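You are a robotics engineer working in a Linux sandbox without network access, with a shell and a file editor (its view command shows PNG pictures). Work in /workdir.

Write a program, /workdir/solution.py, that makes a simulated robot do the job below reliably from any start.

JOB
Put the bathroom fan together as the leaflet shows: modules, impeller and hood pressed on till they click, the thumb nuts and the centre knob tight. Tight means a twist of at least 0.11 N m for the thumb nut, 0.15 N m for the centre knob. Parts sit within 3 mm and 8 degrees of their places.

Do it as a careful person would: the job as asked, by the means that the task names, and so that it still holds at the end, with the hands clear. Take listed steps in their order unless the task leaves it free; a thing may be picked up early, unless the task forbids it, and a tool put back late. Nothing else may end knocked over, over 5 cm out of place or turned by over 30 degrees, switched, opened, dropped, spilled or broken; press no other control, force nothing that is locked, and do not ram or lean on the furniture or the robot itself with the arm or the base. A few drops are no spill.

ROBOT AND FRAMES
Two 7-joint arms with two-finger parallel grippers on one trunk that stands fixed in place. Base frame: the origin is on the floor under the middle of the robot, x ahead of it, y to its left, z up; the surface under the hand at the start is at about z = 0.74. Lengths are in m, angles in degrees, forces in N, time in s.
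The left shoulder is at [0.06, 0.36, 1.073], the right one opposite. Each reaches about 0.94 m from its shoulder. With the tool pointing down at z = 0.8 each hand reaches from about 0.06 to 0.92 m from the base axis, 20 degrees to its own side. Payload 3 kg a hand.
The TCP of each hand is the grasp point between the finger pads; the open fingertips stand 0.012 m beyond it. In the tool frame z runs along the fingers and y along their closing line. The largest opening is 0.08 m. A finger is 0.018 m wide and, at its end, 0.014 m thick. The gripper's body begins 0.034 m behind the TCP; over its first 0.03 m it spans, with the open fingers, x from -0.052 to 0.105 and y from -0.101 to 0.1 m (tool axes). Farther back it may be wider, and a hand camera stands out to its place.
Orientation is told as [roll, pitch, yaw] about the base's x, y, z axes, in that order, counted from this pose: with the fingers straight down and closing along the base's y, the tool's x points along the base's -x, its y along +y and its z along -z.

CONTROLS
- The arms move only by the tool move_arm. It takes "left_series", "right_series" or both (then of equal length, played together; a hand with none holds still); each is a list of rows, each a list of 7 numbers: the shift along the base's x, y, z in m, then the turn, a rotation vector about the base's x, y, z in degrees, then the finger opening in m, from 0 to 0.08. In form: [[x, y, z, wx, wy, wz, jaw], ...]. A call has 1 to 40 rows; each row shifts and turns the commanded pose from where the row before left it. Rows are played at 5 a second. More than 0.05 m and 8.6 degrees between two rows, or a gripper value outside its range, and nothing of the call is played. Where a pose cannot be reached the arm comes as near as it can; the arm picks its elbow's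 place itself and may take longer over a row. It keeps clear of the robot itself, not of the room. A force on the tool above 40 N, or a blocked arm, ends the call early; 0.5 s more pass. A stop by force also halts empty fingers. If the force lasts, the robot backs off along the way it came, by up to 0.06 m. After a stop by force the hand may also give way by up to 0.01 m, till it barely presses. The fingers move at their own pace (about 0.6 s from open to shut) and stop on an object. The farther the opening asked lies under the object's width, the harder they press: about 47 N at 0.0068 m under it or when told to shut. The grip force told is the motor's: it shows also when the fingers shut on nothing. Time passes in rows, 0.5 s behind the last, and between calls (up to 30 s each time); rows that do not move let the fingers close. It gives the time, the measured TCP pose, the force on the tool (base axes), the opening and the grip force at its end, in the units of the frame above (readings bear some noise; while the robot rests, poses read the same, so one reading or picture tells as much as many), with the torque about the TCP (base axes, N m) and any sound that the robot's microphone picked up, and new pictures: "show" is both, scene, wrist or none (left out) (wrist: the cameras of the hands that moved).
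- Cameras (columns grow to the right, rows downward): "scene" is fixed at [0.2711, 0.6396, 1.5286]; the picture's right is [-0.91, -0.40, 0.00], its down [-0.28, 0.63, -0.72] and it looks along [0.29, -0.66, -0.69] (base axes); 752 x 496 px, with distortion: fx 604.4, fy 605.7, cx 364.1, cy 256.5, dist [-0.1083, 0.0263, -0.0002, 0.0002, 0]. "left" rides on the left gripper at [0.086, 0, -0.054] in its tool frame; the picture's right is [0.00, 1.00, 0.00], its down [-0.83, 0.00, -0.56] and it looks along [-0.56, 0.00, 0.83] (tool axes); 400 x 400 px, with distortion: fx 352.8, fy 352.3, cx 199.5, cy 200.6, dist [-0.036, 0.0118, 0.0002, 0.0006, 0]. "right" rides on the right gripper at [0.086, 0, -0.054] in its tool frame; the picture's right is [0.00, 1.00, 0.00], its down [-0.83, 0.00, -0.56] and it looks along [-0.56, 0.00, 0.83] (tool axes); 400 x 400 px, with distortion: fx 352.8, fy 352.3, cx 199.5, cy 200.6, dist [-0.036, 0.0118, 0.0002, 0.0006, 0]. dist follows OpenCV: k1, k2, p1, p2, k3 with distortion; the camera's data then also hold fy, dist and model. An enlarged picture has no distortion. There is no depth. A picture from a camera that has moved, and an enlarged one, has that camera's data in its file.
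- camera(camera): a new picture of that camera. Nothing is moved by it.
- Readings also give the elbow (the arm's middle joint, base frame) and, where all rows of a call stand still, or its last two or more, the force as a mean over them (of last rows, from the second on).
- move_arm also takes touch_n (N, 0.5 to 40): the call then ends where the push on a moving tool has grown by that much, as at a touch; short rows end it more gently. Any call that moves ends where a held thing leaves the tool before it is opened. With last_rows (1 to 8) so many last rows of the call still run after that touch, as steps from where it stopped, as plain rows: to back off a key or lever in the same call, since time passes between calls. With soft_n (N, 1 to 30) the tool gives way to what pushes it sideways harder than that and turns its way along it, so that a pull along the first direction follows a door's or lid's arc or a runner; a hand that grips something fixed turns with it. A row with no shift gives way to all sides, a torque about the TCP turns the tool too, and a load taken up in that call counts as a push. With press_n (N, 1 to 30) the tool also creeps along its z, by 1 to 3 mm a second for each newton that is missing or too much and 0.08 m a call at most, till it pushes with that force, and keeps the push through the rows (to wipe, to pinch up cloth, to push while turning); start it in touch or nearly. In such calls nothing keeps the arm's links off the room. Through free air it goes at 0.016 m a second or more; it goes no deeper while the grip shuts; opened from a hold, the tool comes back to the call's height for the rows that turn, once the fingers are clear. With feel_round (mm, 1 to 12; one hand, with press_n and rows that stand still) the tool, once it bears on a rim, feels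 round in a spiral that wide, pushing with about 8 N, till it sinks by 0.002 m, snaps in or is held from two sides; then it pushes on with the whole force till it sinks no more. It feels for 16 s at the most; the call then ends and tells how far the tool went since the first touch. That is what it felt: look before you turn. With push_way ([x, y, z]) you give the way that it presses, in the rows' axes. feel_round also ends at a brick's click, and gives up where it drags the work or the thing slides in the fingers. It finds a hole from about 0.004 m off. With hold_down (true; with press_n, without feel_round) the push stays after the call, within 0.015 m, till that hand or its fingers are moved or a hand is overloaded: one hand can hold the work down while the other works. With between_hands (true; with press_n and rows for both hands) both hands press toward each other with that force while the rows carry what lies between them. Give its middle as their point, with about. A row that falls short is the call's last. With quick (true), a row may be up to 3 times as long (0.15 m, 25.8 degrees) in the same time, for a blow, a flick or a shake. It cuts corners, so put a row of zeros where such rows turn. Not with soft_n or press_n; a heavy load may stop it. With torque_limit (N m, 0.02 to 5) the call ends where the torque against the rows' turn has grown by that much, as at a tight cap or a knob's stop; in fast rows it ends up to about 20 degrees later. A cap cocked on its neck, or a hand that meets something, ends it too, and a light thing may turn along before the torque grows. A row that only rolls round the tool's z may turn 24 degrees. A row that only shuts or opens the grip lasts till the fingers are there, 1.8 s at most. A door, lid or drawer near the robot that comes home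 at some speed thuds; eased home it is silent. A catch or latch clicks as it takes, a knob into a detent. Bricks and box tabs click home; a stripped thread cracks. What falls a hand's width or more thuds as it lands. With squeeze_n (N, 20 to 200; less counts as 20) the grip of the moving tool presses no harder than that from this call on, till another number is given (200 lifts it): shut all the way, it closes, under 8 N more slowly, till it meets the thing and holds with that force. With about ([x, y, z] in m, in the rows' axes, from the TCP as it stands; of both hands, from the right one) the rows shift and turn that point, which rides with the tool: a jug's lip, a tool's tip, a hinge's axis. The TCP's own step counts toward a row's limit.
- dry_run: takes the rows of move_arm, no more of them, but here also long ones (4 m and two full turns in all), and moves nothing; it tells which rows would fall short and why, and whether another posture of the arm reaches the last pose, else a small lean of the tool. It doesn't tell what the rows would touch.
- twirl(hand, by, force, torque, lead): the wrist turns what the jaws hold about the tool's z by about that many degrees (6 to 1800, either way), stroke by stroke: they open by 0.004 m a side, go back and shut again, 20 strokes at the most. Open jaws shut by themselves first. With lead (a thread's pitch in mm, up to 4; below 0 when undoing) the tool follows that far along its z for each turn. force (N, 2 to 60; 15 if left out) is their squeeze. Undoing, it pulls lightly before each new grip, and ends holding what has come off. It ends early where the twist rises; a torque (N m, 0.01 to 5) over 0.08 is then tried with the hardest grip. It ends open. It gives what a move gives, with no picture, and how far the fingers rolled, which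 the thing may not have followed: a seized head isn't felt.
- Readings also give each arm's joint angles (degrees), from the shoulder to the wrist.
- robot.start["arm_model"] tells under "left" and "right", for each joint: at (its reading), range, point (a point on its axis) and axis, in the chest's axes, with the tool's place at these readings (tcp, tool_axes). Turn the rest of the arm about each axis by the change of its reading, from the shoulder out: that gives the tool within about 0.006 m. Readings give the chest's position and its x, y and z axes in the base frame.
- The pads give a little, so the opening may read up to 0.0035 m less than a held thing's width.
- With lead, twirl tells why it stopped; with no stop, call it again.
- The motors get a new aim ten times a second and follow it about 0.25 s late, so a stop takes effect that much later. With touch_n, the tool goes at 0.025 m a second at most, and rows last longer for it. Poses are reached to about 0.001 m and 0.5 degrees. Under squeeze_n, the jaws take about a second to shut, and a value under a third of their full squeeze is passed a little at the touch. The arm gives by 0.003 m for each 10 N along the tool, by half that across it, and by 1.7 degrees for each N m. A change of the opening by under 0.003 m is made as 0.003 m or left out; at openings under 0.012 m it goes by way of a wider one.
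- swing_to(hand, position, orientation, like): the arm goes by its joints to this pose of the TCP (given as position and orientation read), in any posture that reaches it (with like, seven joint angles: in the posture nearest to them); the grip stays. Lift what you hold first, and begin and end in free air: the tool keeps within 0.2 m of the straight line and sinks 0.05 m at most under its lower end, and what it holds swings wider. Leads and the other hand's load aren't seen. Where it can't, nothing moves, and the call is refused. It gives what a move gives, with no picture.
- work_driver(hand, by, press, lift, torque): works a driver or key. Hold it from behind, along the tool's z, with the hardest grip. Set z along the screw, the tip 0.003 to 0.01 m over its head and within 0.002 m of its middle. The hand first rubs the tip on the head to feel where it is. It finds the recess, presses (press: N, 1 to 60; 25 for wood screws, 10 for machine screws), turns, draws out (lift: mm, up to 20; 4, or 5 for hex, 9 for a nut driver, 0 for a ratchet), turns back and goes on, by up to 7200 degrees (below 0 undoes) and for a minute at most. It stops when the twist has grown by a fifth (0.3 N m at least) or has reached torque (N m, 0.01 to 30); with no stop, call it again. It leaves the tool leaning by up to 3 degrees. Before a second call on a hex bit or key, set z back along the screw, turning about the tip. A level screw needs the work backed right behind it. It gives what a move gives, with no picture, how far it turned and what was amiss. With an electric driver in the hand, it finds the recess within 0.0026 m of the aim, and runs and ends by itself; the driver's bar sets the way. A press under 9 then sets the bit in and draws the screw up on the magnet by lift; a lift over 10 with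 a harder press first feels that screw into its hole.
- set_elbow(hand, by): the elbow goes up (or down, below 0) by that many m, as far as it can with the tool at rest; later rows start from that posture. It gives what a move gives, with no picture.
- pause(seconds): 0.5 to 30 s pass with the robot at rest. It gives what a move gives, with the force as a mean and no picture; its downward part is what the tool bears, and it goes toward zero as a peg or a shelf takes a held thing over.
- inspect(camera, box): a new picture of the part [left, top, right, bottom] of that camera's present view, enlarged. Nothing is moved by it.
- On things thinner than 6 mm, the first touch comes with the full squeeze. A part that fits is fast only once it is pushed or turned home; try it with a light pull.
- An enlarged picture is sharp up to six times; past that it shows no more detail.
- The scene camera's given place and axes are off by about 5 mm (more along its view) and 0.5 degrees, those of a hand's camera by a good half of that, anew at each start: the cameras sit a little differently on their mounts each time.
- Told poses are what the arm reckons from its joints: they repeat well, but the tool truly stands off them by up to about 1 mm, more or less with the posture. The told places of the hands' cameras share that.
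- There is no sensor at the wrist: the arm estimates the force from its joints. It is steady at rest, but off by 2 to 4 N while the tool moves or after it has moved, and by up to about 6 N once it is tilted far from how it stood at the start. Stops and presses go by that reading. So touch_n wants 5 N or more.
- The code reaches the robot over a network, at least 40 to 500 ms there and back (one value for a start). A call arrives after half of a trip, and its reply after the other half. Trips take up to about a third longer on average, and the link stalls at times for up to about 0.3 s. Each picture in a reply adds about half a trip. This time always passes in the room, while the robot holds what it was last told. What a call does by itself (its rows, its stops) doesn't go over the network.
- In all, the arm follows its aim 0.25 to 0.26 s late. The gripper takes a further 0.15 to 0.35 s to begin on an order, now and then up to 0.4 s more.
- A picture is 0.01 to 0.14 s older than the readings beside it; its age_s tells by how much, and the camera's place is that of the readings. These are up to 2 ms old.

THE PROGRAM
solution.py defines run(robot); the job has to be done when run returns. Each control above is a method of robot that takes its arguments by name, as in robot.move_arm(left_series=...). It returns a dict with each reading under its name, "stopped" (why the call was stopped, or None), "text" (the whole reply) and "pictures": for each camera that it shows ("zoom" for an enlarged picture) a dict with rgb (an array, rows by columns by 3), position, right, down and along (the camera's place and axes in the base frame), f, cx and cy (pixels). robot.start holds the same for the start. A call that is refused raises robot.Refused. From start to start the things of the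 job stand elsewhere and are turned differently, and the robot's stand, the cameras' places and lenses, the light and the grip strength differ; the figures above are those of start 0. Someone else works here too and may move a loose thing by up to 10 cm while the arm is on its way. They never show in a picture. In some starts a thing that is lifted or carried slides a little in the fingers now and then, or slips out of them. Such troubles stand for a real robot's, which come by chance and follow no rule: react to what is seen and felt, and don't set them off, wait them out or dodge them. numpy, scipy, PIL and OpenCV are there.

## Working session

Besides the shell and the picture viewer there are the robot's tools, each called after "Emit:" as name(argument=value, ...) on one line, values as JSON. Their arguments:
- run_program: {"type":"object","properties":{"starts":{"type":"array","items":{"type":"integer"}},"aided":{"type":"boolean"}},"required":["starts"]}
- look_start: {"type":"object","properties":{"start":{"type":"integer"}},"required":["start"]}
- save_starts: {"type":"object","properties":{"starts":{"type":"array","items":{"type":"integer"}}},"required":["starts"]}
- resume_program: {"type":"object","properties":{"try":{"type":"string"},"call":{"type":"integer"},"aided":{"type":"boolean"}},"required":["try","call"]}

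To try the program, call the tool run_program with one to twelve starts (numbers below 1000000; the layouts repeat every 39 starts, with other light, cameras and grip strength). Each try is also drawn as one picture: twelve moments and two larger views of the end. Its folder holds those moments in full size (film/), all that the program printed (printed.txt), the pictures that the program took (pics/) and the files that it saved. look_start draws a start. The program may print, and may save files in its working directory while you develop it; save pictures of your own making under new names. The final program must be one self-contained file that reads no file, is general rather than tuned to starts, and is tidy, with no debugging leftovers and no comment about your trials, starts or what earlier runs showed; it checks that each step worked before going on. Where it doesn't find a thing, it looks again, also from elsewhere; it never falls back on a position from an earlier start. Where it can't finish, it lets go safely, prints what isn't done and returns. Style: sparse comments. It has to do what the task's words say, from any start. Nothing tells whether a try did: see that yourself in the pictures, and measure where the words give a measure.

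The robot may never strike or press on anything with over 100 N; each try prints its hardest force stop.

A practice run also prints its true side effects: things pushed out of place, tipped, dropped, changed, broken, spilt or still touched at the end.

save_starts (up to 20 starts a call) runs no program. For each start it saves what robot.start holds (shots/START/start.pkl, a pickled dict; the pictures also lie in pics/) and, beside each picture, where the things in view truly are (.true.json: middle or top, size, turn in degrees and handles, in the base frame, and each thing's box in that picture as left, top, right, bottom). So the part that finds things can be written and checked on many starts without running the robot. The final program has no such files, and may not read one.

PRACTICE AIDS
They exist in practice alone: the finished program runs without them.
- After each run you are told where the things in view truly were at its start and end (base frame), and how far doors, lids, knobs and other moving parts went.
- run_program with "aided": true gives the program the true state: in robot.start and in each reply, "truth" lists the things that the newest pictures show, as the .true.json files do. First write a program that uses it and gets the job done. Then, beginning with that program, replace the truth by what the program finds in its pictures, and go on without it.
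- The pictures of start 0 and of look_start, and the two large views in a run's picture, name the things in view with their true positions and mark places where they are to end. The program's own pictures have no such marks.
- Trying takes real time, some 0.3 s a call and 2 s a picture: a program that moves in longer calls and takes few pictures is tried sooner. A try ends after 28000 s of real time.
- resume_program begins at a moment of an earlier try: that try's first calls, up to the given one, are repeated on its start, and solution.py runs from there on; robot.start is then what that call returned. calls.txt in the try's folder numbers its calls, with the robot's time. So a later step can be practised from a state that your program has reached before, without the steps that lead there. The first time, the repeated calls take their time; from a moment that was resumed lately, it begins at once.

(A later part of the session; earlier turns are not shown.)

```bash
cd /workdir && cat dev/src/50_plan.py dev/src/60_bench.py
```

```text
# ---------------------------------------------------------------- where the hands can go

@dataclass(eq=False)
class Thing:
    kind: Kind
    pose: np.ndarray
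    mounted: bool = False

    @property
    def middle(self):
        return place(self.pose, self.kind.shape.middle * Z)

    @property
    def corners(self):
        return place(self.pose, self.kind.shape.corners)

    @property
    def outline(self):
        ring = cv2.convexHull(self.corners[:, :2].astype(np.float32))[:, 0]
        sides = zip(ring, np.roll(ring, 1, 0))
        return np.vstack([np.linspace(a, b, int(norm(b - a) / 12) + 1, endpoint=False) for a, b in sides])


CELL, CORNER, CELLS = 2.0, np.array([100, -900]), np.array([600, 900])


def cells(points):
    return np.stack([(points[..., k] - CORNER[k]) / CELL for k in (0, 1)], -1).astype(np.float32)


def read(values, points):
    """What a map of the table holds at some points."""
    rows = cells(points).reshape(len(points), -1, 2)
    return cv2.remap(values, rows, None, cv2.INTER_NEAREST).reshape(points.shape[:-1])


def solids(things):
    return [place(thing.pose, solid) for thing in things for solid in thing.kind.shape.solids]


def chart(bodies):
    """A map of the table with the height of the highest solid at each place."""
    heights = np.zeros(CELLS[::-1], np.float32)
    for solid in sorted(bodies, key=lambda solid: solid[:, 2].max()):
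        cv2.fillConvexPoly(heights, cv2.convexHull(cells(solid).round().astype(np.int32)), float(solid[:, 2].max()))
    return heights


def distances(marked):
    return cv2.distanceTransform((~marked).astype(np.uint8), cv2.DIST_L2, 5) * CELL


class Relief:
    """The heights of some things, also widened by margins."""

    def __init__(self, things):
        disc = cv2.getStructuringElement(cv2.MORPH_ELLIPSE, (7, 7))
        self.wide = {0: chart(solids(things))}
        for narrow, margin in ((0, 6), (6, 12), (12, 60)):
            self.wide[margin] = cv2.dilate(self.wide[narrow], disc, iterations=(margin - narrow) // 6)

    def clearance(self, points, margin):
        return (points[..., 2] - read(self.wide[margin], points)).min(-1)

    def under_forearm(self, arm, poses):
        wrist = arm.wrist(poses)
        return self.clearance(wrist[:, None] + (arm.shoulder - wrist)[:, None] * [[0], [0.1], [0.2]], 60) - 55

    def costs(self, arm, poses, opening):
        """How awkward some hand poses are; infinite for those that are out of reach or in something."""
        stretch, swing = arm.stretch(poses), np.abs(arm.yaw(poses) - arm.middle_yaw(poses))
        across = -arm.sign * poses[:, 1, 3]
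        cost = (lean(poses @ DOWN) / 7) ** 2 + excess(stretch, 670) / 2 + swing / 60 + excess(across, 60) / 10
        cost[(stretch > STRETCH) | (swing > SWING) | (across > 240)] = np.inf
        left = np.isfinite(cost)
        if not left.any():
            return cost
        tips, body = (place_all(poses[left], points) for points in (np.vstack(fingers(opening)), BODY))
        outer = place_all(poses[left], np.vstack(fingers(opening + 12)))
        hit = (self.clearance(tips, 0) < 0.5) | (self.clearance(body, 6) < 4) | (self.under_forearm(arm, poses[left]) < 0)
        cost[left] += np.where(hit, np.inf, 12 * (self.clearance(outer, 6) < 0.5) + 12 * (self.clearance(body, 12) < 9))
        return cost

    def lift(self, arm, poses):
        """By how much some poses have to rise for the hand and its load to pass over everything."""
        points = [BODY, *fingers(max(arm.jaw, arm.gap))]
        if arm.load:
            corners = arm.load.kind.shape.corners
            points.append(place(arm.hold, lattice(*zip(corners.min(0), corners.max(0)), 14)))
        return 14 - min(self.clearance(place_all(poses, np.vstack(points)), 12).min(),
                        self.under_forearm(arm, poses).min())


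def tilted(point, yaws, tilts=(-52, -46, -40, -33, -26, *range(-20, 21, 5), 26, 33)):
    """Hand poses whose fingertips reach down to a point."""
    return np.array([tool(*point[:2], point[2] + spoke(abs(tilt)) @ (12, 9, 0), yaw, tilt)
                     for yaw in yaws for tilt in tilts])


def grasps(thing):
    """Groups of hand poses that hold a thing, each with the width between the fingers."""
    kind, pose = thing.kind, thing.pose
    upright = lean(pose) < 45
    if upright and kind.widths[0] == kind.widths[1]:
        return [(tilted(place(pose, Z * (kind.grip - 12)), range(0, 360, 10)), kind.widths[0])]
    groups = []
    for k, width in enumerate(kind.widths):
        if abs(pose[2, k]) < 0.3:
            point = place(pose, Z * (kind.grip - 12))
            if not upright:
                point = place(pose, Z * kind.widths[2] * (0.5 if k == 2 else 0.87))
                point[2] = max(point[2] - 6.5, thing.corners[:, 2].min() + 1.5)
            groups.append((tilted(point, heading(pose[:3, k]) + np.array([90, -90])), width))
    return groups


def turns(pose, kind, period=None):
    """A pose in each of the turns that make no difference."""
    return np.array([spun(pose, a, pose[:3, 3]) for a in range(0, 360, period or kind.period or 15)])

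# ---------------------------------------------------------------- finding, picking and carrying

Plan = namedtuple("Plan", "cost thing arm grasp width goal")
VANTAGES = ((660, -60), (520, -320), (520, 320), (430, 150), (660, 60), (430, -150), (690, 450), (690, -450))


class Bench:
    """The two arms and what is known of the things on the table."""

    def __init__(self, robot):
        self.arms = Arm(robot, "left"), Arm(robot, "right")
        self.arm = None
        self.things = []
        self.shunned = []
        self.inland = None

    def all_of(self, kind):
        return [thing for thing in self.things if thing.kind is kind]

    def others(self, but):
        return [thing for thing in self.things if thing is not but]

    def arm_for(self, point):
        return min(self.arms, key=lambda arm: apart(arm.shoulder, point))

    def use(self, arm):
        if self.arm not in (arm, None):
            self.park()
        self.arm = arm

    def park(self):
        self.travel(tool(430, 450 * self.arm.sign, 380))

    def travel(self, goal):
        """Goes up as far as needed, across, and down."""
        arm = self.arm
        path = np.array([arm.aim, *arm.between(arm.aim, goal, 14)])
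        relief = Relief(self.others(arm.load))
        height = relief.lift(arm, np.array([arm.drawn_in(level(pose, 150)) for pose in path])) + 150
        path = [arm.drawn_in(level(pose, max(pose[2, 3], height))) for pose in path]
        rise = arm.between(arm.aim, path[0], 30)
        self.follow(*rise, *rise[-1:], *path[3:-1:3], path[-1], path[-1], *arm.between(path[-1], goal, 25))

    def follow(self, *poses, **options):
        try:
            self.arm.go(*poses, **options)
        except Trouble:
            self.shunned.append(poses[-1])
            raise

    def rise(self, by=60):
        self.arm.go(self.arm.drawn_in(shift(z=by) @ self.arm.aim), pace=30)

    # -------- looking

    def look(self, point=None, radius=None, but=None):
        arm = self.arm
        blockers = [(thing.kind.shape, thing.pose) for thing in self.others(but)]
        return View(arm.picture(point, radius), arm.mount, [*blockers, (Shape(*fingers(arm.gap)), arm.pose)])

    def look_at(self, thing, margin):
        return self.look(thing.middle, thing.kind.shape.radius + margin, thing)

    def viewpoints(self, point, distance, tilts):
        """Free hand poses that have a point in the middle of the picture, the handiest first."""
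        poses = [tool(0, 0, 0, yaw, tilt) for yaw in range(0, 360, 15) for tilt in tilts]
        poses = np.array([shift(*(point - place(pose @ CAMERA, Z * distance))) @ pose for pose in poses])
        cost = Relief(self.others(self.arm.load)).costs(self.arm, shift(z=-20) @ poses, 80)
        cost[self.arm.stretch(poses) > STRETCH - 10] = np.inf
        return poses[np.argsort(cost)[:np.isfinite(cost).sum()]]

    def overlook(self, point, distance):
        poses = self.viewpoints(point, distance, (-15, 0, 15))
        if not len(poses):
            raise Trouble("there is no place to look from")
        self.travel(poses[0])

    def see(self, thing, reach=8):
        """Measures a resting thing anew. Tells whether it is still there."""
        angles = range(-6, 7, 3) if thing.kind.period or lean(thing.pose) > 45 else [0]
        poses = [spun(thing.pose, a, thing.middle) for a in angles]
        found = settle(self.look_at(thing, reach + 4), thing.kind, poses, reach)
        if found.support < 0.4 or found.seen < 12:
            return False
        thing.pose = found.pose
        return True

    def identify(self, kind, spot, reach=22):
        """The thing of a kind that lies about a spot, if there is one."""
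        view = self.look(spot + kind.shape.middle * Z, kind.shape.radius + reach)
        fits = []
        for rest in kind.rests:
            period = kind.period if lean(rest) < 45 else 360
            for sector in np.array_split(np.arange(0, period or 1, 7.5), 4 if period == 360 else 1):
                fits.append(settle(view, kind, [flat(*spot, a) @ rest for a in sector], reach))
        best = max(fits, key=lambda found: found.support * found.seen / (found.seen + 10))
        return Thing(kind, best.pose) if best.support > 0.5 and best.seen > 0.08 * len(kind.edges) else None

    def missing(self, kinds):
        return [kind for kind in kinds if len(self.all_of(kind)) < kind.count]

    def scan(self, kinds):
        view = self.look()
        for kind in self.missing(kinds):
            if kind is LEAFLET:
                self.find_leaflet(view)
                continue
            for spot in candidates(view, kind, kind.count + 1):
                thing = self.missing([kind]) and self.identify(kind, spot)
                if thing and not read(chart(solids(self.things)), thing.middle[None])[0]:
                    self.things.append(thing)
                    view.blockers.append((kind.shape, thing.pose))

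    def find_leaflet(self, view):
        for plate in self.all_of(PLATE):
            if abs(self.arm.at[1]) < 100:
                found = settle(view, LEAFLET, [flat(*plate.middle[:2] + (290, 0), 0, a) for a in range(-24, 25, 6)], 170)
                if found.support > 0.55:
                    self.things.append(Thing(LEAFLET, found.pose))

    def gather(self, kinds):
        """Looks from one place after another till all things of some kinds are found."""
        for yaw, height in ((0, 430), (-45, 380), (45, 380)):
            for x, y in sorted(VANTAGES, key=lambda at: at[1] * self.arm.sign < 0):
                if self.missing(kinds):
                    self.use(self.arm_for(np.array([x, y, 0])))
                    self.travel(self.arm.drawn_in(tool(x, y, height, yaw, -14)))
                    self.scan(kinds)
        if self.missing(kinds):
            raise Trouble("cannot find the " + ", ".join(kind.name for kind in self.missing(kinds)))

    def seek(self, thing):
        """Finds a thing that is no longer where it was."""
        self.things.remove(thing)
        self.overlook(thing.middle * (1, 1, 0), 380)
        self.scan([thing.kind])
        self.gather([thing.kind])

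    def calibrate(self, plate):
        arm = self.arm
        poses = self.viewpoints(plate.middle, 270, (0, 12))
        yaws, views = arm.yaw(poses) - arm.yaw(poses[0]), []
        for wanted in np.linspace(max(yaws.min(), -90), min(yaws.max(), 90), 4):
            self.travel(poses[np.argmin(np.abs(yaws - wanted) + np.arange(len(poses)) / 2)])
            views.append(self.look_at(plate, 0))
        mount, pose, miss = calibrate(views, PLATE, plate.pose, arm.mount)
        if miss > 0.6:
            raise Trouble(f"the {arm.side} camera's views do not agree")
        arm.mount, plate.pose = mount, pose

    def survey(self):
        for arm in self.arms:
            self.use(arm)
        self.gather(LANDMARKS)
        for arm in sorted(self.arms, key=lambda arm: arm is not self.arm):
            self.use(arm)
            self.calibrate(self.all_of(PLATE)[0])
        self.gather(KINDS)
        self.inland = distances(chart([np.vstack([thing.corners for thing in self.things])]) == 0)

    # -------- planning

    def dislike(self, poses):
        """An extra cost for hand poses like those that have failed."""
        cost = np.zeros(len(poses))
        for bad in self.shunned:
            cost += 40 * ((apart(poses[:, :3, 3], bad[:3, 3]) < 25) & (norm(poses[:, :3, :3] - bad[:3, :3], axis=(1, 2)) < 0.6))
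        return cost

    def plan(self, thing, goals, extra=0.0, most_tilt=60):
        """The handiest way to take a thing to one of some poses, or None."""
        before, after, best = Relief(self.things), Relief(self.others(thing)), None
        for arm, (poses, width) in itertools.product(self.arms, grasps(thing)):
            picks = before.costs(arm, poses, width + 12) + self.dislike(poses) + 3 * (arm is not self.arm)
            for k in np.argsort(picks):
                if picks[k] >= (best.cost if best else np.inf):
                    break
                ends = goals @ inv(thing.pose) @ poses[k]
                if lean(ends[0] @ DOWN) > most_tilt:
                    continue
                cost = picks[k] + after.costs(arm, ends, width + 8) + self.dislike(ends) + extra
                cost += np.abs(arm.yaw(ends) - arm.yaw(poses[k])) / 90
                if cost.min() < (best.cost if best else np.inf):
                    best = Plan(cost.min(), thing, arm, poses[k], width, goals[cost.argmin()])
        return best

    def open_places(self, thing, rest, towards, avoid=()):
        """Poses on free parts of the table, where the arm that works at a point reaches well, and their costs."""
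        spots = block(range(300, 900, 10), range(-600, 600, 10), [0])
        radius = apart(thing.corners, thing.middle).max()
        room = read(distances(chart([*solids(self.others(thing)), *avoid]) > 0), spots) - radius
        cost = excess(70, room) + apart(spots, thing.middle) / 20
        cost += excess(apart(spots, self.arm_for(towards).shoulder), 680) / 2
        cost[(room < 12) | (read(self.inland, spots) < radius)] = np.inf
        goals, costs = [], []
        while len(goals) < 8 * 24 and np.isfinite(cost.min()):
            spot = spots[cost.argmin()]
            goals += [flat(*spot, a) @ rest for a in range(0, 360, 15)]
            costs += [cost.min()] * 24
            cost[apart(spots, spot) < 70] = np.inf
        if not goals:
            raise Trouble(f"there is no room to put the {thing.kind.name} down")
        return np.array(goals), np.array(costs)

    # -------- handling

    def take_hold(self, plan):
        """Grips a thing. Gives False if it turns out to lie otherwise than was planned for."""
        thing, kind, planned = plan.thing, plan.thing.kind, plan.thing.pose
        self.use(plan.arm)
        arm = self.arm
        arm.jaw = plan.width + 12
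        self.travel(shift(z=55) @ plan.grasp)
        if not self.see(thing):
            self.seek(thing)
            return False
        grasp = thing.pose @ inv(planned) @ plan.grasp
        if apart(grasp[:3, 3], plan.grasp[:3, 3]) > 5:
            return False
        self.follow(shift(z=55) @ grasp, grasp, touch_n=12)
        arm.grip(kind.pinch and kind.pinch - kind.widths[0] + plan.width, squeeze_n=kind.squeeze)
        if not -5 < arm.gap - plan.width < 2:
            raise Trouble(f"the fingers did not close on the {kind.name}")
        view = self.look_at(thing, 6)
        spread = (0 if kind.pinch else 2, 2, 0, 0, 0, 2 if kind.period else 0)
        found = fit(view, kind, thing.pose, spread, 3.0, arm.level_frame)
        if found.support < 0.3 or apart(found.pose[:3, 3], thing.pose[:3, 3]) > 4:
            raise Trouble(f"the {kind.name} is not between the fingers as it should be")
        thing.pose = found.pose
        arm.load, arm.hold, arm.width = thing, inv(arm.pose) @ thing.pose, plan.width
        arm.bias = inv(self.fit_load(view).pose) @ thing.pose
        return True

    def fit_load(self, view):
        """The held thing's pose, allowing for the ways in which it can slide between the pads."""
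        thing = self.arm.load
        spread = (2, 0.3, 2, 0.2, 2, 2 if thing.kind.period else 0)
        return fit(view, thing.kind, thing.pose, spread, 4.0, self.arm.level_frame)

    def see_load(self):
        arm, thing = self.arm, self.arm.load
        found = self.fit_load(self.look_at(thing, 8))
        if found.support < 0.3 or arm.gap < arm.width - 6:
            raise Trouble(f"the {thing.kind.name} has slipped")
        pose = found.pose @ arm.bias
        if norm(place(pose, thing.kind.shape.middle * Z) - thing.middle) > 1.5 or lean(inv(thing.pose) @ pose) > 2.5:
            thing.pose, arm.hold = pose, inv(arm.pose) @ pose

    def let_go(self):
        arm = self.arm
        arm.play([arm.pose])
        arm.load = None
        arm.grip(arm.width + 8)
        self.rise()

    def put_down(self, goal):
        arm, thing = self.arm, self.arm.load
        self.travel(shift(z=20) @ goal @ inv(arm.hold))
        self.see_load()
        arm.feel(shift(z=-4) @ goal @ inv(arm.hold), 5)
        if arm.gap < arm.width - 6 or thing.pose[2, 3] > goal[2, 3] + 8:
            raise Trouble(f"the {thing.kind.name} did not come down on the table")
        self.let_go()
        thing.pose = goal
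        if not self.see(thing):
            self.seek(thing)

    def ferry(self, thing, towards, avoid=()):
        """Takes a thing to a better place: upright if it can, else turned so that it can be stood up next."""
        plan = self.plan(thing, *self.open_places(thing, np.eye(4), towards, avoid))
        if not plan and lean(thing.pose) > 45:
            goals, costs = self.open_places(thing, shift(*-thing.middle[:2]) @ thing.pose, towards, avoid)
            holds = [(inv(thing.pose) @ pose, width) for poses, width in grasps(thing) for pose in poses]
            relief = Relief(self.others(thing))
            after = [relief.costs(arm, goals @ hold, width + 30) for hold, width in holds for arm in self.arms
                     if place(hold, BODY)[:, 2].min() > 4]
            plan = self.plan(thing, goals, costs + np.min([np.full(len(goals), 500), *after], 0))
        if not plan:
            raise Trouble(f"the {thing.kind.name} cannot be reached")
        if self.take_hold(plan):
            self.put_down(plan.goal)
```

```bash
cd /workdir && cat dev/src/70_job.py; cat dev/dbg.py dev/src/dbg.py 2>/dev/null
```

```text
# ---------------------------------------------------------------- the job

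@dataclass(eq=False)
class Seat:
    """Where a part goes on the back plate. The heights are those of its underside."""
    kind: Kind
    at: tuple
    entry: float            # where it may first touch
    home: float
    play: float = 3.0       # how far above home it rests once it has gone in
    clicks: bool = False
    twist: float = 0.0      # N m that it has to bear once it is tight
    base: Kind = PLATE      # what it is lined up with
    part: Thing = None
    done: bool = False


def leaflet_order():
    middle = (0, 0)
    return [*(Seat(BUSH, stud[:2], 37, 10) for stud in STUDS),
            Seat(MOTOR, middle, 27, 9.2),
            *(Seat(NUT, stud[:2], 37, 23, 7.5, twist=0.13) for stud in STUDS),
            Seat(HUMIDITY, SOCKETS[HUMIDITY.name], 14, 5, 7.5, True),
            Seat(TIMER, SOCKETS[TIMER.name], 14, 5, 7.5, True),
            Seat(CAPACITOR, SOCKETS[CAPACITOR.name], 16, 4),
            Seat(IMPELLER, middle, 67, 48, 6, True, base=MOTOR),
            Seat(HOOD, middle, 20, 4, 6, True),
            Seat(MAT, middle, 126, 82, base=HOOD),
            Seat(DISC, middle, 126, 101, 6, base=HOOD),
            Seat(KNOB, middle, 126, 114, 9, twist=0.17, base=HOOD)]


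class Job(Bench):
    def __init__(self, robot):
        super().__init__(robot)
        self.seats = leaflet_order()

    @property
    def plate(self):
        return self.all_of(PLATE)[0]

    def goal(self, seat):
        base = self.all_of(seat.base)[0].pose
        return flat(*base[:2, 3], 0, heading(base[:3, 0])) @ shift(*seat.at, seat.home)

    # -------- the back plate

    def move_fan(self, change):
        for thing in self.things:
            if thing.mounted or thing.kind is PLATE:
                thing.pose = change @ thing.pose

    def locate(self):
        """Measures where the fan stands, by its hood once that is on. Tells whether it has stayed put."""
        outside = next((hood for hood in self.all_of(HOOD) if hood.mounted), self.plate)
        before = outside.pose
        stayed = self.see(outside, 6)
        if not stayed:
            self.overlook(outside.middle, 400)
            poses = [spun(before, a, outside.middle) for a in range(-42, 43, 6)]
            found = settle(self.look_at(outside, 110), outside.kind, poses, 115)
            if found.support < 0.4:
                raise Trouble("cannot find the fan")
            outside.pose = found.pose
        change, outside.pose = level(outside.pose, before[2, 3]) @ inv(before), before
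        self.move_fan(change)
        return stayed

    def work_spot(self):
        """The best shift of the plate for reaching it and turning the nuts, and what lies in its way."""
        pose, steps = self.plate.pose, block(range(-300, 301, 10), range(-250, 251, 10), [0])
        loose = [thing for thing in self.others(self.plate) if not thing.mounted]
        studs, middles = place(pose, STUDS) + steps[:, None], pose[:3, 3] + steps
        sockets = place(pose, [(*at, 0) for at in SOCKETS.values()]) + steps[:, None]
        left, right = (arm.shoulder for arm in self.arms)
        lack = np.max([np.minimum(apart(studs, left), apart(studs, right)).max(1) - 770,
                       apart(sockets, left).max(1) - 810, apart(middles, right) - 780,
                       114 - read(distances(chart(solids(loose)) > 65), studs).min(1)], 0)
        if lack[len(steps) // 2] <= 0:
            return 0 * X, []
        cost = norm(steps, axis=1) / 10 + 2 * excess(lack, -15) + 100 * excess(lack, -4)
        cost += 2 * excess(62, read(self.inland, middles))
        track, crossed = steps[:, None, None] * np.linspace(0, 1, 12)[:, None, None] @ pose[:3, :3], []
        for thing in loose:
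            x, y = ((thing.outline - pose[:2, 3]) @ pose[:2, :2]).T
            gaps = np.maximum(np.abs(x - track[..., 0]), np.abs(y - track[..., 1])).min(-1) - 91
            crossed.append(gaps.min(1) < np.minimum(10, gaps[:, 0] - 1))
            cost += crossed[-1] * (1e6 if thing.kind in LANDMARKS else 35)
        best = cost.argmin()
        return steps[best], [thing for thing, hit in zip(loose, crossed) if hit[best]]

    def plan_slide(self, step):
        """The handiest pinch on the plate's rim for sliding it."""
        pose, fan = self.plate.pose, Relief(self.things)
        rest = Relief([thing for thing in self.others(self.plate) if not thing.mounted])
        sides = [pose @ turn(z=a) for a in range(0, 360, 90)]
        poses = np.vstack([tilted(place(side, (83.2, along, 8)), heading(side[:3, 0]) + np.array([90, -90]), (-20, 0, 20))
                           for side in sides for along in range(-60, 61, 15)])
        plans = []
        for arm in self.arms:
            cost = fan.costs(arm, poses, 16) + self.dislike(poses)
            cost += np.max([rest.costs(arm, shift(*step * part) @ poses, 3) for part in np.linspace(0, 1, 8)], 0)
            plans.append(Plan(cost.min(), self.plate, arm, poses[cost.argmin()], 3, shift(*step)))
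        return min(plans, key=lambda plan: plan.cost)

    def slide(self, step):
        plan, planned = self.plan_slide(step), self.plate.pose
        if np.isinf(plan.cost):
            raise Trouble("the back plate cannot be slid")
        self.use(plan.arm)
        arm = self.arm
        arm.jaw, arm.width = 16, 8
        self.travel(shift(z=70) @ plan.grasp)
        if self.locate():
            grasp = self.plate.pose @ inv(planned) @ plan.grasp
            self.follow(shift(z=70) @ grasp, grasp, touch_n=12)
            arm.grip(0, squeeze_n=200)
            start = arm.pose
            arm.play(arm.between(arm.aim, plan.goal @ arm.aim, 12))
            self.move_fan(shift(*(arm.at - start[:3, 3])[:2]))
            self.let_go()
            self.locate()

    def make_room(self):
        for _ in range(12):
            step, in_the_way = self.work_spot()
            if in_the_way:
                corners = self.plate.corners
                self.ferry(in_the_way[0], self.plate.middle + step, [np.vstack([corners, corners + step])])
            elif step.any():
                self.slide(step)
            else:
                return

    # -------- putting parts on

    def press(self, force, rest):
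        """Pushes down in steps, giving way sideways, till it pushes with a force or something clicks."""
        arm = self.arm
        for _ in range(10):
            push = arm.force - rest
            if push[2] > force - 2 or arm.heard:
                return
            down = 0.3 * min(10, force - push[2])
            step = push * (0.12, 0.12, 0) - down * (Z + 0.25 * spoke(heading(arm.at - arm.shoulder)))
            if not arm.play([shift(*step) @ arm.aim]):
                return

    def fetch(self, seat):
        """Picks up a part for a seat. Gives the turn in which it is to go on."""
        for _ in range(8):
            self.gather([seat.kind])
            goal, loose = self.goal(seat), [thing for thing in self.all_of(seat.kind) if not thing.mounted]
            plans = [plan for thing in loose if (plan := self.plan(thing, turns(goal, seat.kind), most_tilt=26))]
            if not plans:
                self.ferry(min(loose, key=lambda thing: apart(thing.middle, goal[:3, 3])), goal[:3, 3])
                continue
            plan = min(plans, key=lambda plan: plan.cost)
            if seat.kind.shape.radius > 45:
                self.use(plan.arm)
                self.overlook(goal[:3, 3], 260)
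                if not self.locate():
                    continue
            if self.take_hold(plan):
                return inv(goal) @ plan.goal
        raise Trouble(f"cannot get hold of the {seat.kind.name}")

    def insert(self, seat, spin):
        arm, thing = self.arm, self.arm.load

        def hand(offset, z):
            return shift(*offset[:2], z - seat.home) @ self.goal(seat) @ spin @ inv(arm.hold)

        for offset in (0 * X, 0 * X, *2 * spoke(np.arange(0, 360, 60))):
            self.travel(hand(offset, seat.entry + 30))
            while seat.kind.shape.radius <= 45 and not self.locate():
                self.travel(hand(offset, seat.entry + 30))
            self.see_load()
            self.follow(hand(offset, seat.entry + 25))
            rest, arm.heard = arm.force, ""
            arm.feel(hand(offset, seat.home - 4))
            if arm.gap < arm.width - 6:
                raise Trouble(f"the {thing.kind.name} has slipped")
            if thing.pose[2, 3] < seat.home + seat.play:
                break
        else:
            raise Trouble(f"the {thing.kind.name} does not go on")
        self.press(46 if seat.clicks else 10, rest)
        if seat.clicks and not arm.heard:
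            raise Trouble(f"the {thing.kind.name} has not clicked")
        self.let_go()
        thing.pose = level(self.goal(seat) @ spin, max(thing.pose[2, 3], seat.home))

    def check(self, thing, seat):
        """Measures a part on its seat."""
        self.locate()
        found = fit(self.look_at(thing, 6), thing.kind, thing.pose, (0.7, 0.7, 2, 0.3, 0.3, 1), 3.0)
        error = found.pose[:3, 3] - self.goal(seat)[:3, 3]
        if found.support > 0.3 and norm(error[:2]) < 3 and error[2] < seat.play:
            thing.pose = found.pose
        elif not seat.clicks:
            raise Trouble(f"the {thing.kind.name} does not sit as it should")

    def install(self, seat):
        if not all(other.done for other in self.seats if other.kind is NUT):
            self.make_room()
        if not seat.part:
            spin = self.fetch(seat)
            thing = self.arm.load
            self.insert(seat, spin)
            thing.mounted = True
            try:
                self.check(thing, seat)
            except Trouble:
                thing.mounted = False
                raise
            seat.part = thing
        if seat.twist:
            self.screw(seat)
        seat.done = True

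    # -------- screwing

    def straddle(self, seat, yaw):
        """Brings the open fingers round a nut or knob on its thread."""
        thing = seat.part
        grasp = tool(*self.goal(seat)[:2, 3], thing.pose[2, 3] + thing.kind.grip + 1.5, yaw)
        self.follow(grasp, pace=15)

    def tighten(self, seat):
        """Turns on while pressing down, which keeps the fan from turning along."""
        arm = self.arm
        self.straddle(seat, arm.yaw(arm.aim))
        rest, arm.heard = arm.force, ""
        arm.grip(0, squeeze_n=200)
        if not -5 < arm.gap - arm.width < 2:
            raise Trouble(f"the fingers did not close on the {seat.kind.name}")
        self.press(16, rest)
        arm.roll(-18, 4)
        arm.play([arm.pose])
        arm.grip(arm.width + 9)

    def screw(self, seat):
        thing = seat.part
        self.use(self.arm_for(thing.middle))
        arm = self.arm
        arm.width = thing.kind.widths[0]
        arm.jaw = arm.width + 9
        above = tool(*thing.middle[:2], thing.pose[2, 3] + 75)
        self.travel(spun(above, arm.middle_yaw(above), thing.middle))
        self.locate()
        for _ in range(8):
            self.straddle(seat, arm.yaw(arm.aim))
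            rolled, seated = arm.twirl(800, 0.06)
            thing.pose = level(thing.pose, max(seat.home, thing.pose[2, 3] - PITCH * rolled / 360))
            if seated:
                break
        else:
            raise Trouble(f"the {thing.kind.name} does not draw in")
        for _ in range(2):
            self.tighten(seat)
            if arm.twirl(8, seat.twist)[1]:
                break
        self.rise()
        self.check(thing, seat)

    # -------- when something has gone wrong

    def recover(self):
        arm, thing = self.arm, self.arm.load
        if thing and arm.gap > arm.width - 6:
            self.rise(40)
            goals, costs = self.open_places(thing, np.eye(4), self.plate.middle)
            costs += Relief(self.others(thing)).costs(arm, goals @ inv(arm.hold), arm.width + 8)
            self.put_down(goals[costs.argmin()])
            return
        arm.load = None
        arm.grip(min(80, max(arm.jaw, arm.gap + 8)))
        self.rise()
        if thing:
            self.seek(thing)

    def assemble(self):
        self.survey()
        for seat in self.seats:
            for attempt in range(6):
                try:
                    if attempt:
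                        self.recover()
                    self.install(seat)
                    break
                except Trouble as trouble:
                    print(trouble)
            else:
                raise Trouble("giving up")


def run(robot):
    job = Job(robot)
    try:
        job.assemble()
    except Trouble as trouble:
        print(trouble)
    job.park()
    print("not done:", [seat.kind.name for seat in job.seats if not seat.done])


# ======================================== DEV ONLY
import functools, traceback, pickle, time
np.set_printoptions(suppress=True,precision=1,linewidth=200)
_LOG=open('log.txt','w'); _ST=dict(t=0,truth=[],n=0,depth=0,pic=0,full=None)
def _log(*a): print(f"{_ST['t']:6.1f} #{_ST['n']}",' '*_ST['depth'],*a,file=_LOG,flush=True)
def _fmt(p): return f"{np.round(p[:3,3],1)} y{heading(p[:3,0]):.0f} l{lean(p):.0f}"
def _hand(a,p): return f"{a.side[0]}{np.round(p[:3,3],1)} y{a.yaw(p):.0f} t{lean(p@DOWN):.0f}"
def _true(kind,pose):
    c=[t for t in _ST['truth'] if t['name'].replace('fan ','')==kind.name]
    if not c or kind is LEAFLET: return ''
    m=place(pose,kind.shape.middle*Z); t=min(c,key=lambda t:norm(np.array(t['centre'])*1000-TABLE-m)); q=np.array(t['centre'])*1000-TABLE
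    if kind is MOTOR: q=q-14*spoke(t['yaw']+90)
    if 'module' in kind.name: m=place(pose,(0,0,18))
    return f"err{np.round(m-q,1)} tilt{t['tilt']}"
class _Robot:
    def __init__(s,r): s.r=r; s.start=r.start; s.Refused=r.Refused
    def __getattr__(s,n):
        def f(**k):
            r=getattr(s.r,n)(**k); _ST['n']+=1; _ST['t']=r.get('clock',_ST['t'])
            if r.get('pictures'): _ST['pic']+=1
            if r.get('truth'): _ST['truth']=r['truth']
            x=[l[:130] for l in r['text'].split('\n') if n=='move_arm' and not l.startswith(('left_','right_','chest','clock')) and 'allow a turn' not in l and 'as much as was asked' not in l]
            if x: _log('  >',x)
            return r
        return f
_fit=fit
def fit(view,kind,pose,*a,**k):
    f=_fit(view,kind,pose,*a,**k); _ST['last']=(view,kind,f); _ST.setdefault('fits',[]).append((view,kind,f)); return f
def _draw(tag,view,kind,f):
    im=view.image.clip(0,255).astype(np.uint8)
    for u in visible(view,kind,f.pose)[1]: cv2.circle(im,tuple((u*16).astype(int)),12,(255,0,0),-1,cv2.LINE_AA,4)
    cv2.putText(im,f"{_ST['n']} {tag} {f.support:.2f}/{f.seen}",(3,14),0,.5,(255,255,0),1)
    cv2.imwrite(f"x_{_ST['n']:04d}_{tag}_{kind.name.split()[-1]}.jpg",im[...,::-1])
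def _wrap(cls,name,pre=None,post=None,fits=False):
    g=getattr(cls,name)
    def f(s,*a,**k):
        if pre: _log(name,pre(s,*a,**k))
        _ST['depth']+=1
        if fits: _ST['fits']=[]
        try: r=g(s,*a,**k)
        except Trouble as e: _log('!!',name,e); raise
        finally:
            _ST['depth']-=1
            if fits and _ST['fits']:
                v,kd,ft=max(_ST['fits'],key=lambda q:q[2].support) if name=='identify' else _ST['fits'][-1]
                _log(name,kd.name,f"{ft.support:.2f}/{ft.seen}",_fmt(ft.pose),_true(kd,ft.pose)); _draw(name,v,kd,ft); _ST['fits']=[]
        if post: _log(name,post(s,r,*a,**k))
        return r
    setattr(cls,name,f)
_wrap(Bench,'see',fits=True); _wrap(Bench,'identify',fits=True); _wrap(Bench,'find_leaflet',fits=True)
_wrap(Bench,'see_load',fits=True,post=lambda s,r:f"hold {s.arm.hold[:3,3]} seen {(inv(s.arm.pose)@_ST['last'][2].pose@s.arm.bias)[:3,3]} lean {lean(s.arm.load.pose):.1f} gap {s.arm.gap:.1f} {_true(s.arm.load.kind,s.arm.load.pose)}")
_wrap(Bench,'take_hold',lambda s,p:f"{p.thing.kind.name} {_hand(p.arm,p.grasp)} cost {p.cost:.0f}",lambda s,r,p:f"{r} hold {s.arm.hold[:3,3]} bias {s.arm.bias[:3,3]} {lean(s.arm.bias):.1f} gap {s.arm.gap:.1f}" if r else r,True)
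_wrap(Bench,'calibrate',post=lambda s,r,p:f"{s.arm.side} {s.arm.mount[:3,3]} {rotvec(s.arm.mount).round(2).tolist()} {_fmt(p.pose)} {_true(PLATE,p.pose)}")
_wrap(Bench,'put_down',lambda s,g:_hand(s.arm,g@inv(s.arm.hold))); _wrap(Bench,'seek',lambda s,t:t.kind.name); _wrap(Bench,'scan',lambda s,k:_hand(s.arm,s.arm.pose))
_wrap(Job,'install',lambda s,t:_save(s,t)); _wrap(Job,'slide',lambda s,t:t); _wrap(Job,'recover',lambda s:'RECOVER'); _wrap(Job,'check',fits=True)
_wrap(Job,'insert',lambda s,t,sp:_hand(s.arm,s.goal(t)@sp@inv(s.arm.hold)))
_wrap(Arm,'feel',post=lambda s,r,*a:f"{r} z {s.at[2]:.1f} part {s.load.pose[2,3] if s.load else 0:.1f} F{s.force} gap {s.gap:.1f}")
_wrap(Job,'press',post=lambda s,r,f,rest:f"z {s.arm.at[2]:.1f} part {s.arm.load.pose[2,3] if s.arm.load else 0:.1f} F{s.arm.force-rest} gap {s.arm.gap:.1f} {s.arm.heard}")
_wrap(Arm,'twirl',post=lambda s,r,*a:f"{a} {r} {s.at} y{s.yaw(s.pose):.0f} {s.stop if not r[1] else ''} {s.heard}")
def _rel(job,seat):
    a=job.arm; a.picture(a.at,30)
    P=[t for t in _ST['truth'] if 'plate' in t['name'] or ('hood' in t['name'] and seat.kind is KNOB)]; N=[t for t in _ST['truth'] if t['name']==seat.kind.name]
    if not P or not N: return ''
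    N=min(N,key=lambda t:norm(np.array(t['centre'])*1000-TABLE-a.at)); return f"fan {P[0]['yaw']} rel {wrap(N['yaw']-P[0]['yaw']):.0f} z {N['centre'][2]}"
_wrap(Job,'tighten',_rel,lambda s,r,t:_rel(s,t)+f" tcp {s.arm.at[2]:.1f} {s.arm.heard}")
def _save(job,seat):
    st=dict(things=[(t.kind.name,t.pose,t.mounted) for t in job.things],arms=[(a.mount,a.aim,a.jaw) for a in job.arms],arm=job.arms.index(job.arm),
      seats=[(t.done,job.things.index(t.part) if t.part in job.things else None) for t in job.seats],inland=cv2.resize(job.inland,None,fx=.2,fy=.2).astype(np.uint8))
    pickle.dump(st,open(f"state_{_ST['n']}.pkl",'wb')); return '======== '+seat.kind.name
def _load(job,st):
    K={k.name:k for k in KINDS}; job.things=[Thing(K[n],p,m) for n,p,m in st['things']]; job.arm=job.arms[st['arm']]
    for a,(m,aim,jaw) in zip(job.arms,st['arms']): a.mount,a.aim,a.jaw=m,aim,jaw
    for t,(d,p) in zip(job.seats,st['seats']): t.done,t.part=d,(None if p is None else job.things[p])
    job.inland=cv2.resize(st['inland'],None,fx=5,fy=5).astype(np.float32)
_run=run
def run(robot):
    try: _run(_Robot(robot))
    except BaseException: _log(traceback.format_exc()); raise
    finally: _log('pictures',_ST['pic'],'cpu',time.process_time())
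```

```bash
cd /workdir && ls runs | grep 030; for s in 1 2; do echo "=== $s"; grep -v "identify\|scan" runs/030_start$s/log.txt | cut -c1-170 | head -90; done
```

```text
030_start0
030_start1
030_start2
030_start3
030_start4
030_start6
=== 1
   5.2 #5   find_leaflet leaflet 0.82/51 [960.5 -47.2  -0. ] y-3 l0 
  19.5 #13  calibrate right [1.1 1.7 3.4] [-0.11, -0.05, -0.07] [607.7  10.1   0. ] y72 l0 err[-0.3  1.1  0.5] tilt0
  42.9 #22  calibrate left [-0.8  2.8 -0.5] [-0.24, 0.07, 0.07] [607.7   8.8   0. ] y72 l0 err[-0.3 -0.2  0.5] tilt0
  75.4 #61  install ======== rubber bush
  75.4 #61   take_hold rubber bush l[693.7 255.2  13.5] y-60 t0 cost 15
  83.5 #64    see rubber bush 1.00/58 [694.1 255.1  -0. ] y0 l0 err[-0.9  0.1 -0. ] tilt0
  87.8 #67   take_hold rubber bush 0.70/40 [693.2 255.5   0.3] y0 l2 err[-1.9  0.6  0.3] tilt0
  87.8 #67   take_hold True hold [ 0.1 -1.3 13.8] bias [ 0.2 -0.8 -0.3] 1.7 gap 13.8
  87.8 #67   insert l[556.4  25.9  23.8] y-63 t0
  91.1 #69    see back plate 1.00/303 [607.9   9.1   0.1] y72 l0 err[-0.1  0.1  0.6] tilt0
  91.1 #70    see_load rubber bush 0.71/35 [555.5  26.1  67. ] y-3 l1 err[-0.6  0.1  0. ] tilt0
  91.1 #70    see_load hold [ 0.1 -1.3 13.8] seen [-0.4 -1.2 13.6] lean 0.3 gap 13.8 err[-0.7 -0.3 -0.5] tilt0
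  94.5 #72    feel True z 49.5 part 35.7 F[0.5 0.5 0. ] gap 14.1
  96.2 #74    see back plate 0.99/300 [607.9  10.3   0. ] y72 l0 err[-1.1  0.3  0.5] tilt0
  96.2 #75    see_load rubber bush 0.94/35 [555.5  25.7  69.8] y-2 l2 err[-0.6 -0.2 -0.2] tilt0
  96.2 #75    see_load hold [-0.7 -0.8 11.5] seen [-0.7 -0.8 11.5] lean 0.7 gap 14.3 err[-0.3 -1.1 -0.5] tilt0
  99.4 #77       > ['stops so far: 1, the hardest at 40 N', 'stopped in row 2 (left hand): the force on the tool passed its limit at 40 N (the readings are from after the
  99.4 #77    feel True z 48.0 part 36.5 F[-0.1 -0.2  0.3] gap 14.3
 101.0 #78      > ['stops so far: 1, the hardest at 40 N']
 101.0 #79    see back plate 0.99/296 [608.1  10.    0.1] y72 l0 err[-0.9  0.   0.6] tilt0
 101.0 #80    see_load rubber bush 0.97/34 [557.6  28.4  67.1] y-3 l2 err[-0.4 -0.4  0.1] tilt0
 101.0 #80    see_load hold [-0.7 -0.8 11.5] seen [-0.8 -0.7 11.3] lean 0.1 gap 14.3 err[-0.3 -1.3 -0.4] tilt0
 102.3 #81      > ['stops so far: 1, the hardest at 40 N']
 104.2 #82       > ['stops so far: 2, the hardest at 40 N', 'stopped in row 2 (left hand): the force on the tool passed its limit at 40 N (the readings are from after the
 104.2 #82    feel True z 47.6 part 36.1 F[1.7 0.7 0.3] gap 14.3
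 105.8 #83      > ['stops so far: 2, the hardest at 40 N']
 105.8 #84    see back plate 0.99/295 [608.   10.2   0. ] y72 l0 err[-1.   0.2  0.5] tilt0
 105.8 #85    see_load rubber bush 0.94/35 [556.4  29.6  67.4] y-3 l2 err[-0.6 -0.2 -0.6] tilt0
 105.8 #85    see_load hold [-0.7 -0.8 11.5] seen [-0.7 -0.8 11.5] lean 0.1 gap 14.3 err[-0.4 -1.2 -0.9] tilt0
 107.1 #86      > ['stops so far: 2, the hardest at 40 N']
 109.2 #87       > ['stops so far: 2, the hardest at 40 N']
 109.2 #87    feel True z 47.8 part 36.3 F[-0.4  1.   2.4] gap 14.3
 110.8 #88      > ['stops so far: 2, the hardest at 40 N']
 110.8 #89    see back plate 0.97/295 [608.2   9.8   0.1] y72 l0 err[-0.8 -0.2  0.6] tilt0
 110.8 #90    see_load rubber bush 0.94/35 [554.5  29.1  67.1] y-3 l2 err[-0.6 -0.8  0.1] tilt1
 110.8 #90    see_load hold [-0.7 -0.8 11.5] seen [-1.  -0.8 11.1] lean 0.3 gap 14.3 err[-0.5 -1.5 -0.5] tilt1
 112.1 #91      > ['stops so far: 2, the hardest at 40 N']
 114.3 #92       > ['stops so far: 2, the hardest at 40 N']
 114.3 #92    feel True z 47.6 part 36.1 F[0.2 0.9 0.1] gap 14.3
 115.9 #93      > ['stops so far: 2, the hardest at 40 N']
 115.9 #94    see back plate 0.98/291 [608.8   9.7   0.1] y72 l0 err[-0.2  0.7  0.6] tilt0
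 115.9 #95    see_load rubber bush 0.97/34 [552.5  27.4  67. ] y-3 l2 err[-0.6 -0.5  0. ] tilt0
 115.9 #95    see_load hold [-0.7 -0.8 11.5] seen [-0.5 -0.7 11.3] lean 0.3 gap 14.3 err[-0.4 -1.7 -0.5] tilt0
 117.2 #96      > ['stops so far: 2, the hardest at 40 N']
 119.1 #97       > ['stops so far: 3, the hardest at 40 N', 'stopped in row 2 (left hand): the force on the tool passed its limit at 40 N (the readings are from after the
 119.1 #97    feel True z 47.6 part 36.1 F[0.3 0.2 1.8] gap 14.3
 120.8 #98      > ['stops so far: 3, the hardest at 40 N']
 120.8 #99    see back plate 1.00/294 [608.7   9.5   0. ] y72 l0 err[-0.3  0.5  0.5] tilt0
 120.8 #100    see_load rubber bush 0.91/35 [555.5  25.8  67.4] y-3 l2 err[-0.5 -0.1 -0.6] tilt0
 120.8 #100    see_load hold [-0.7 -0.8 11.5] seen [-0.8 -0.9 11.6] lean 0.3 gap 14.3 err[-0.3 -1.  -0.8] tilt0
 122.0 #101      > ['stops so far: 3, the hardest at 40 N']
 125.0 #102       > ['stops so far: 3, the hardest at 40 N']
 125.0 #102    feel True z 22.8 part 11.3 F[ 0.1  0.2 -0.3] gap 14.3
 125.9 #103       > ['stops so far: 3, the hardest at 40 N']
 126.7 #104       > ['stops so far: 3, the hardest at 40 N']
 127.5 #105       > ['stops so far: 3, the hardest at 40 N']
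 128.3 #106       > ['stops so far: 3, the hardest at 40 N']
 128.3 #106    press z 22.7 part 11.2 F[ 0.3 -0.3  9.5] gap 14.3 
 129.2 #107      > ['stops so far: 3, the hardest at 40 N']
 130.4 #108      > ['stops so far: 3, the hardest at 40 N']
 131.6 #109      > ['stops so far: 3, the hardest at 40 N']
 131.6 #110    see back plate 0.99/301 [607.7   9.2   0.1] y72 l0 err[-0.3  0.2  0.6] tilt0
 131.6 #111   check rubber bush 0.98/54 [555.   25.7  10. ] y-3 l0 err[ 0.  -0.3  0. ] tilt0
 131.6 #111  install ======== rubber bush
 131.6 #111   take_hold rubber bush l[624.3 406.2  13.5] y-40 t0 cost 1
 135.6 #112      > ['stops so far: 3, the hardest at 40 N']
 135.6 #113    see rubber bush 1.00/58 [624.6 406.2  -0. ] y0 l0 err[-0.4  0.2 -0. ] tilt0
 138.8 #114      > ['stops so far: 3, the hardest at 40 N']
 140.4 #115      > ['stops so far: 3, the hardest at 40 N']
 140.4 #116    !! take_hold the rubber bush is not between the fingers as it should be
 140.4 #116   take_hold rubber bush 0.06/35 [624.1 405.6  -0. ] y0 l0 err[-45.9  22.6  -0. ] tilt0
 140.4 #116   !! install the rubber bush is not between the fingers as it should be
 140.4 #116  recover RECOVER
 141.8 #117     > ['stops so far: 3, the hardest at 40 N']
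 142.8 #118     > ['stops so far: 3, the hardest at 40 N']
 142.8 #118  install ======== rubber bush
 142.8 #118   take_hold rubber bush l[624.6 406.2  13.5] y-40 t0 cost 1
 144.8 #119      > ['stops so far: 3, the hardest at 40 N']
 144.8 #120    see rubber bush 0.00/58 [621.9 398.2  -0. ] y0 l0 err[-48.1  15.2  -0. ] tilt0
 144.8 #120    seek rubber bush
 147.6 #121       > ['stops so far: 3, the hardest at 40 N']
 147.6 #123   take_hold False
 147.6 #123   take_hold rubber bush l[669.8 384.   13.5] y-70 t0 cost 1
 151.1 #124      > ['stops so far: 3, the hardest at 40 N']
 151.1 #125    see rubber bush 0.97/58 [669.4 383.6  -0. ] y0 l0 err[-0.6  0.6 -0. ] tilt0
 154.3 #126      > ['stops so far: 3, the hardest at 40 N']
 155.5 #127      > ['stops so far: 3, the hardest at 40 N', 'stopped in row 1 (left hand): the held thing left the tool; the commanded pose is now the measured one']
 155.5 #128    !! take_hold the rubber bush is not between the fingers as it should be
 155.5 #128   take_hold rubber bush 0.24/29 [667.8 383.   -0. ] y0 l0 err[-1.2  0.  -0. ] tilt0
 155.5 #128   !! install the rubber bush is not between the fingers as it should be
=== 2
   6.3 #6   find_leaflet leaflet 0.65/55 [1021.8  -66.5   -0. ] y1 l0 
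  28.1 #17  calibrate right [-1.5  1.7 -5.4] [0.09, 0.02, 0.06] [ 712.  -100.1   -0. ] y-90 l0 err[ 2.  -0.1  0.5] tilt0
  49.5 #26  calibrate left [3.1 0.7 3.7] [-0.09, 0.25, 0.11] [ 710.5 -100.    -0. ] y-90 l0 err[0.5 0.  0.5] tilt0
  93.4 #70  install ======== rubber bush
  93.4 #70   take_hold thumb nut r[574.1  -3.2  14. ] y50 t0 cost 24
 102.3 #72    see thumb nut 0.88/82 [573.5  -3.7   0. ] y0 l0 err[1.5 0.3 0. ] tilt0
 107.7 #75   take_hold thumb nut 1.00/61 [573.4  -4.1   0.6] y-0 l2 err[ 1.3 -0.3  0.6] tilt0
 107.7 #75   take_hold True hold [ 0.1 -0.2 14. ] bias [ 0.3  0.4 -0.6] 1.8 gap 18.5
 107.7 #75   put_down r[ 660.  -459.7   14. ] y35 t0
 112.3 #77    see_load thumb nut 1.00/62 [ 659.5 -459.6   20.7] y-15 l2 err[ 1.3 -0.6  0.7] tilt0
 112.3 #77    see_load hold [ 0.1 -0.2 14. ] seen [ 0.1 -0.3 14.5] lean 0.4 gap 18.5 err[ 1.8 -0.2  0.6] tilt0
 114.8 #78    feel True z 13.8 part -0.2 F[0.4 0.6 2.5] gap 18.5
 118.2 #82    see thumb nut 0.88/83 [ 660.  -459.6    0. ] y-15 l0 err[2.  0.4 0. ] tilt0
 118.2 #82   take_hold rubber bush r[557.6 -64.9  13.5] y70 t0 cost 29
 125.7 #84    see rubber bush 1.00/58 [556.5 -65.1   0. ] y0 l0 err[1.5 0.9 0. ] tilt0
 131.0 #86      > ['stopped in row 1 (right hand): the held thing left the tool; the commanded pose is now the measured one']
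 131.0 #87   take_hold rubber bush 0.62/26 [556.2 -64.8   0.2] y-0 l1 err[1.2 1.1 0.2] tilt3
 131.0 #87   take_hold True hold [-0.   0.2 13.7] bias [-0.  -0.1 -0.2] 0.8 gap 11.9
 131.0 #87   put_down r[ 640.2 -540.2   13.7] y40 t0
 135.7 #89    see_load rubber bush 0.52/27 [ 640.5 -539.3   20.3] y-30 l0 err[1.5 0.7 0.3] tilt3
 135.7 #89    see_load hold [-0.   0.2 13.7] seen [ 0.   0.2 14. ] lean 0.0 gap 11.9 err[1.4 0.7 0.4] tilt3
 138.1 #90    feel True z 13.6 part -0.1 F[0.1 1.1 1.7] gap 11.9
 141.6 #94    see rubber bush 1.00/58 [ 640.  -539.9    0. ] y-30 l0 err[1.  0.1 0. ] tilt0
 141.6 #94   slide [-70.  40.   0.]
 151.2 #97    see back plate 0.99/199 [710.4 -99.4  -0. ] y-90 l0 err[0.4 0.6 0.5] tilt0
 162.9 #104    see back plate 0.99/157 [641.  -60.2   0. ] y-89 l0 err[-0.   0.8  0.5] tilt0
 162.9 #104   take_hold rubber bush l[635.5 244.7  14.2] y-50 t5 cost 14
 167.3 #106    see rubber bush 0.98/58 [634.7 243.4   0. ] y0 l0 err[0.7 0.4 0. ] tilt0
 172.5 #109    !! take_hold the rubber bush is not between the fingers as it should be
 172.5 #109   take_hold rubber bush 0.23/31 [635.  243.6   0. ] y0 l0 err[ 1.  -0.4  0. ] tilt1
 172.5 #109   !! install the rubber bush is not between the fingers as it should be
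 172.5 #109  recover RECOVER
 175.7 #111  install ======== rubber bush
 175.7 #111   take_hold rubber bush l[634.7 243.4  14.2] y-50 t5 cost 14
 178.6 #113    see rubber bush 0.98/58 [634.8 244.1   0. ] y0 l0 err[0.8 0.1 0. ] tilt0
 184.5 #116    !! take_hold the rubber bush is not between the fingers as it should be
 184.5 #116   take_hold rubber bush 0.25/36 [635.2 244.4   0. ] y0 l0 err[0.2 0.4 0. ] tilt0
 184.5 #116   !! install the rubber bush is not between the fingers as it should be
 184.5 #116  recover RECOVER
 187.6 #118  install ======== rubber bush
 187.6 #118   take_hold rubber bush l[634.8 244.1  14.3] y-50 t5 cost 14
 190.3 #120    see rubber bush 1.00/58 [635.1 244.3   0. ] y0 l0 err[0.1 0.3 0. ] tilt0
 199.9 #123   take_hold rubber bush 0.64/45 [634.3 245.9   1.5] y0 l3 err[-0.9  2.1  1.5] tilt0
 199.9 #123   take_hold True hold [ 1.5  0.7 14.2] bias [ 1.1 -1.2 -1.6] 3.2 gap 14.9
 199.9 #123   insert l[695.8 -60.3  24.3] y-34 t5
 203.8 #125    see back plate 0.94/186 [640.8 -61.    0. ] y-89 l0 err[-0.2 -0.   0.5] tilt0
 203.8 #126    see_load rubber bush 0.97/37 [694.9 -59.6  67.9] y16 l2 err[-0.3  0.5  0.9] tilt0
 203.8 #126    see_load hold [-0.1  0.3 15. ] seen [-0.1  0.3 15. ] lean 1.0 gap 14.9 err[ 1.4 -0.6 -0.6] tilt0
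 208.2 #128    feel True z 44.3 part 29.4 F[ 1.   0.9 -0.3] gap 14.9
 210.0 #130    see back plate 0.96/185 [641.1 -61.    0. ] y-89 l0 err[ 0.1 -0.   0.5] tilt0
 210.0 #131     !! see_load the rubber bush has slipped
 210.0 #131    see_load rubber bush 0.05/41 [695.3 -60.1  65.2] y15 l0 err[ 2.3 -1.1 -9.8] tilt37
 210.0 #131    !! insert the rubber bush has slipped
 210.0 #131   !! install the rubber bush has slipped
 210.0 #131  recover RECOVER
 212.3 #132   put_down l[569.  121.2  14.9] y-65 t5
 215.5 #134     !! see_load the rubber bush has slipped
 215.5 #134    see_load rubber bush 0.05/41 [570.2 121.7  17.6] y-15 l0 err[ 1.2 -1.3 -9.4] tilt37
 215.5 #134    !! put_down the rubber bush has slipped
 215.5 #134   !! recover the rubber bush has slipped
 215.5 #134  recover RECOVER
 217.1 #135   put_down l[569.  121.2  14.9] y-65 t5
 219.0 #137     !! see_load the rubber bush has slipped
 219.0 #137    see_load rubber bush 0.05/40 [569.4 121.1  18.5] y-15 l0 err[ 1.4 -1.9 -9.5] tilt37
 219.0 #137    !! put_down the rubber bush has slipped
 219.0 #137   !! recover the rubber bush has slipped
 219.0 #137  recover RECOVER
 220.7 #138   put_down l[569.  121.2  14.9] y-65 t5
 222.6 #140     !! see_load the rubber bush has slipped
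 222.6 #140    see_load rubber bush 0.05/41 [569.9 121.   17.8] y-15 l0 err[  0.9  -2.  -10.2] tilt37
 222.6 #140    !! put_down the rubber bush has slipped
 222.6 #140   !! recover the rubber bush has slipped
 227.0 #141  pictures 74 cpu 18.046152574
```

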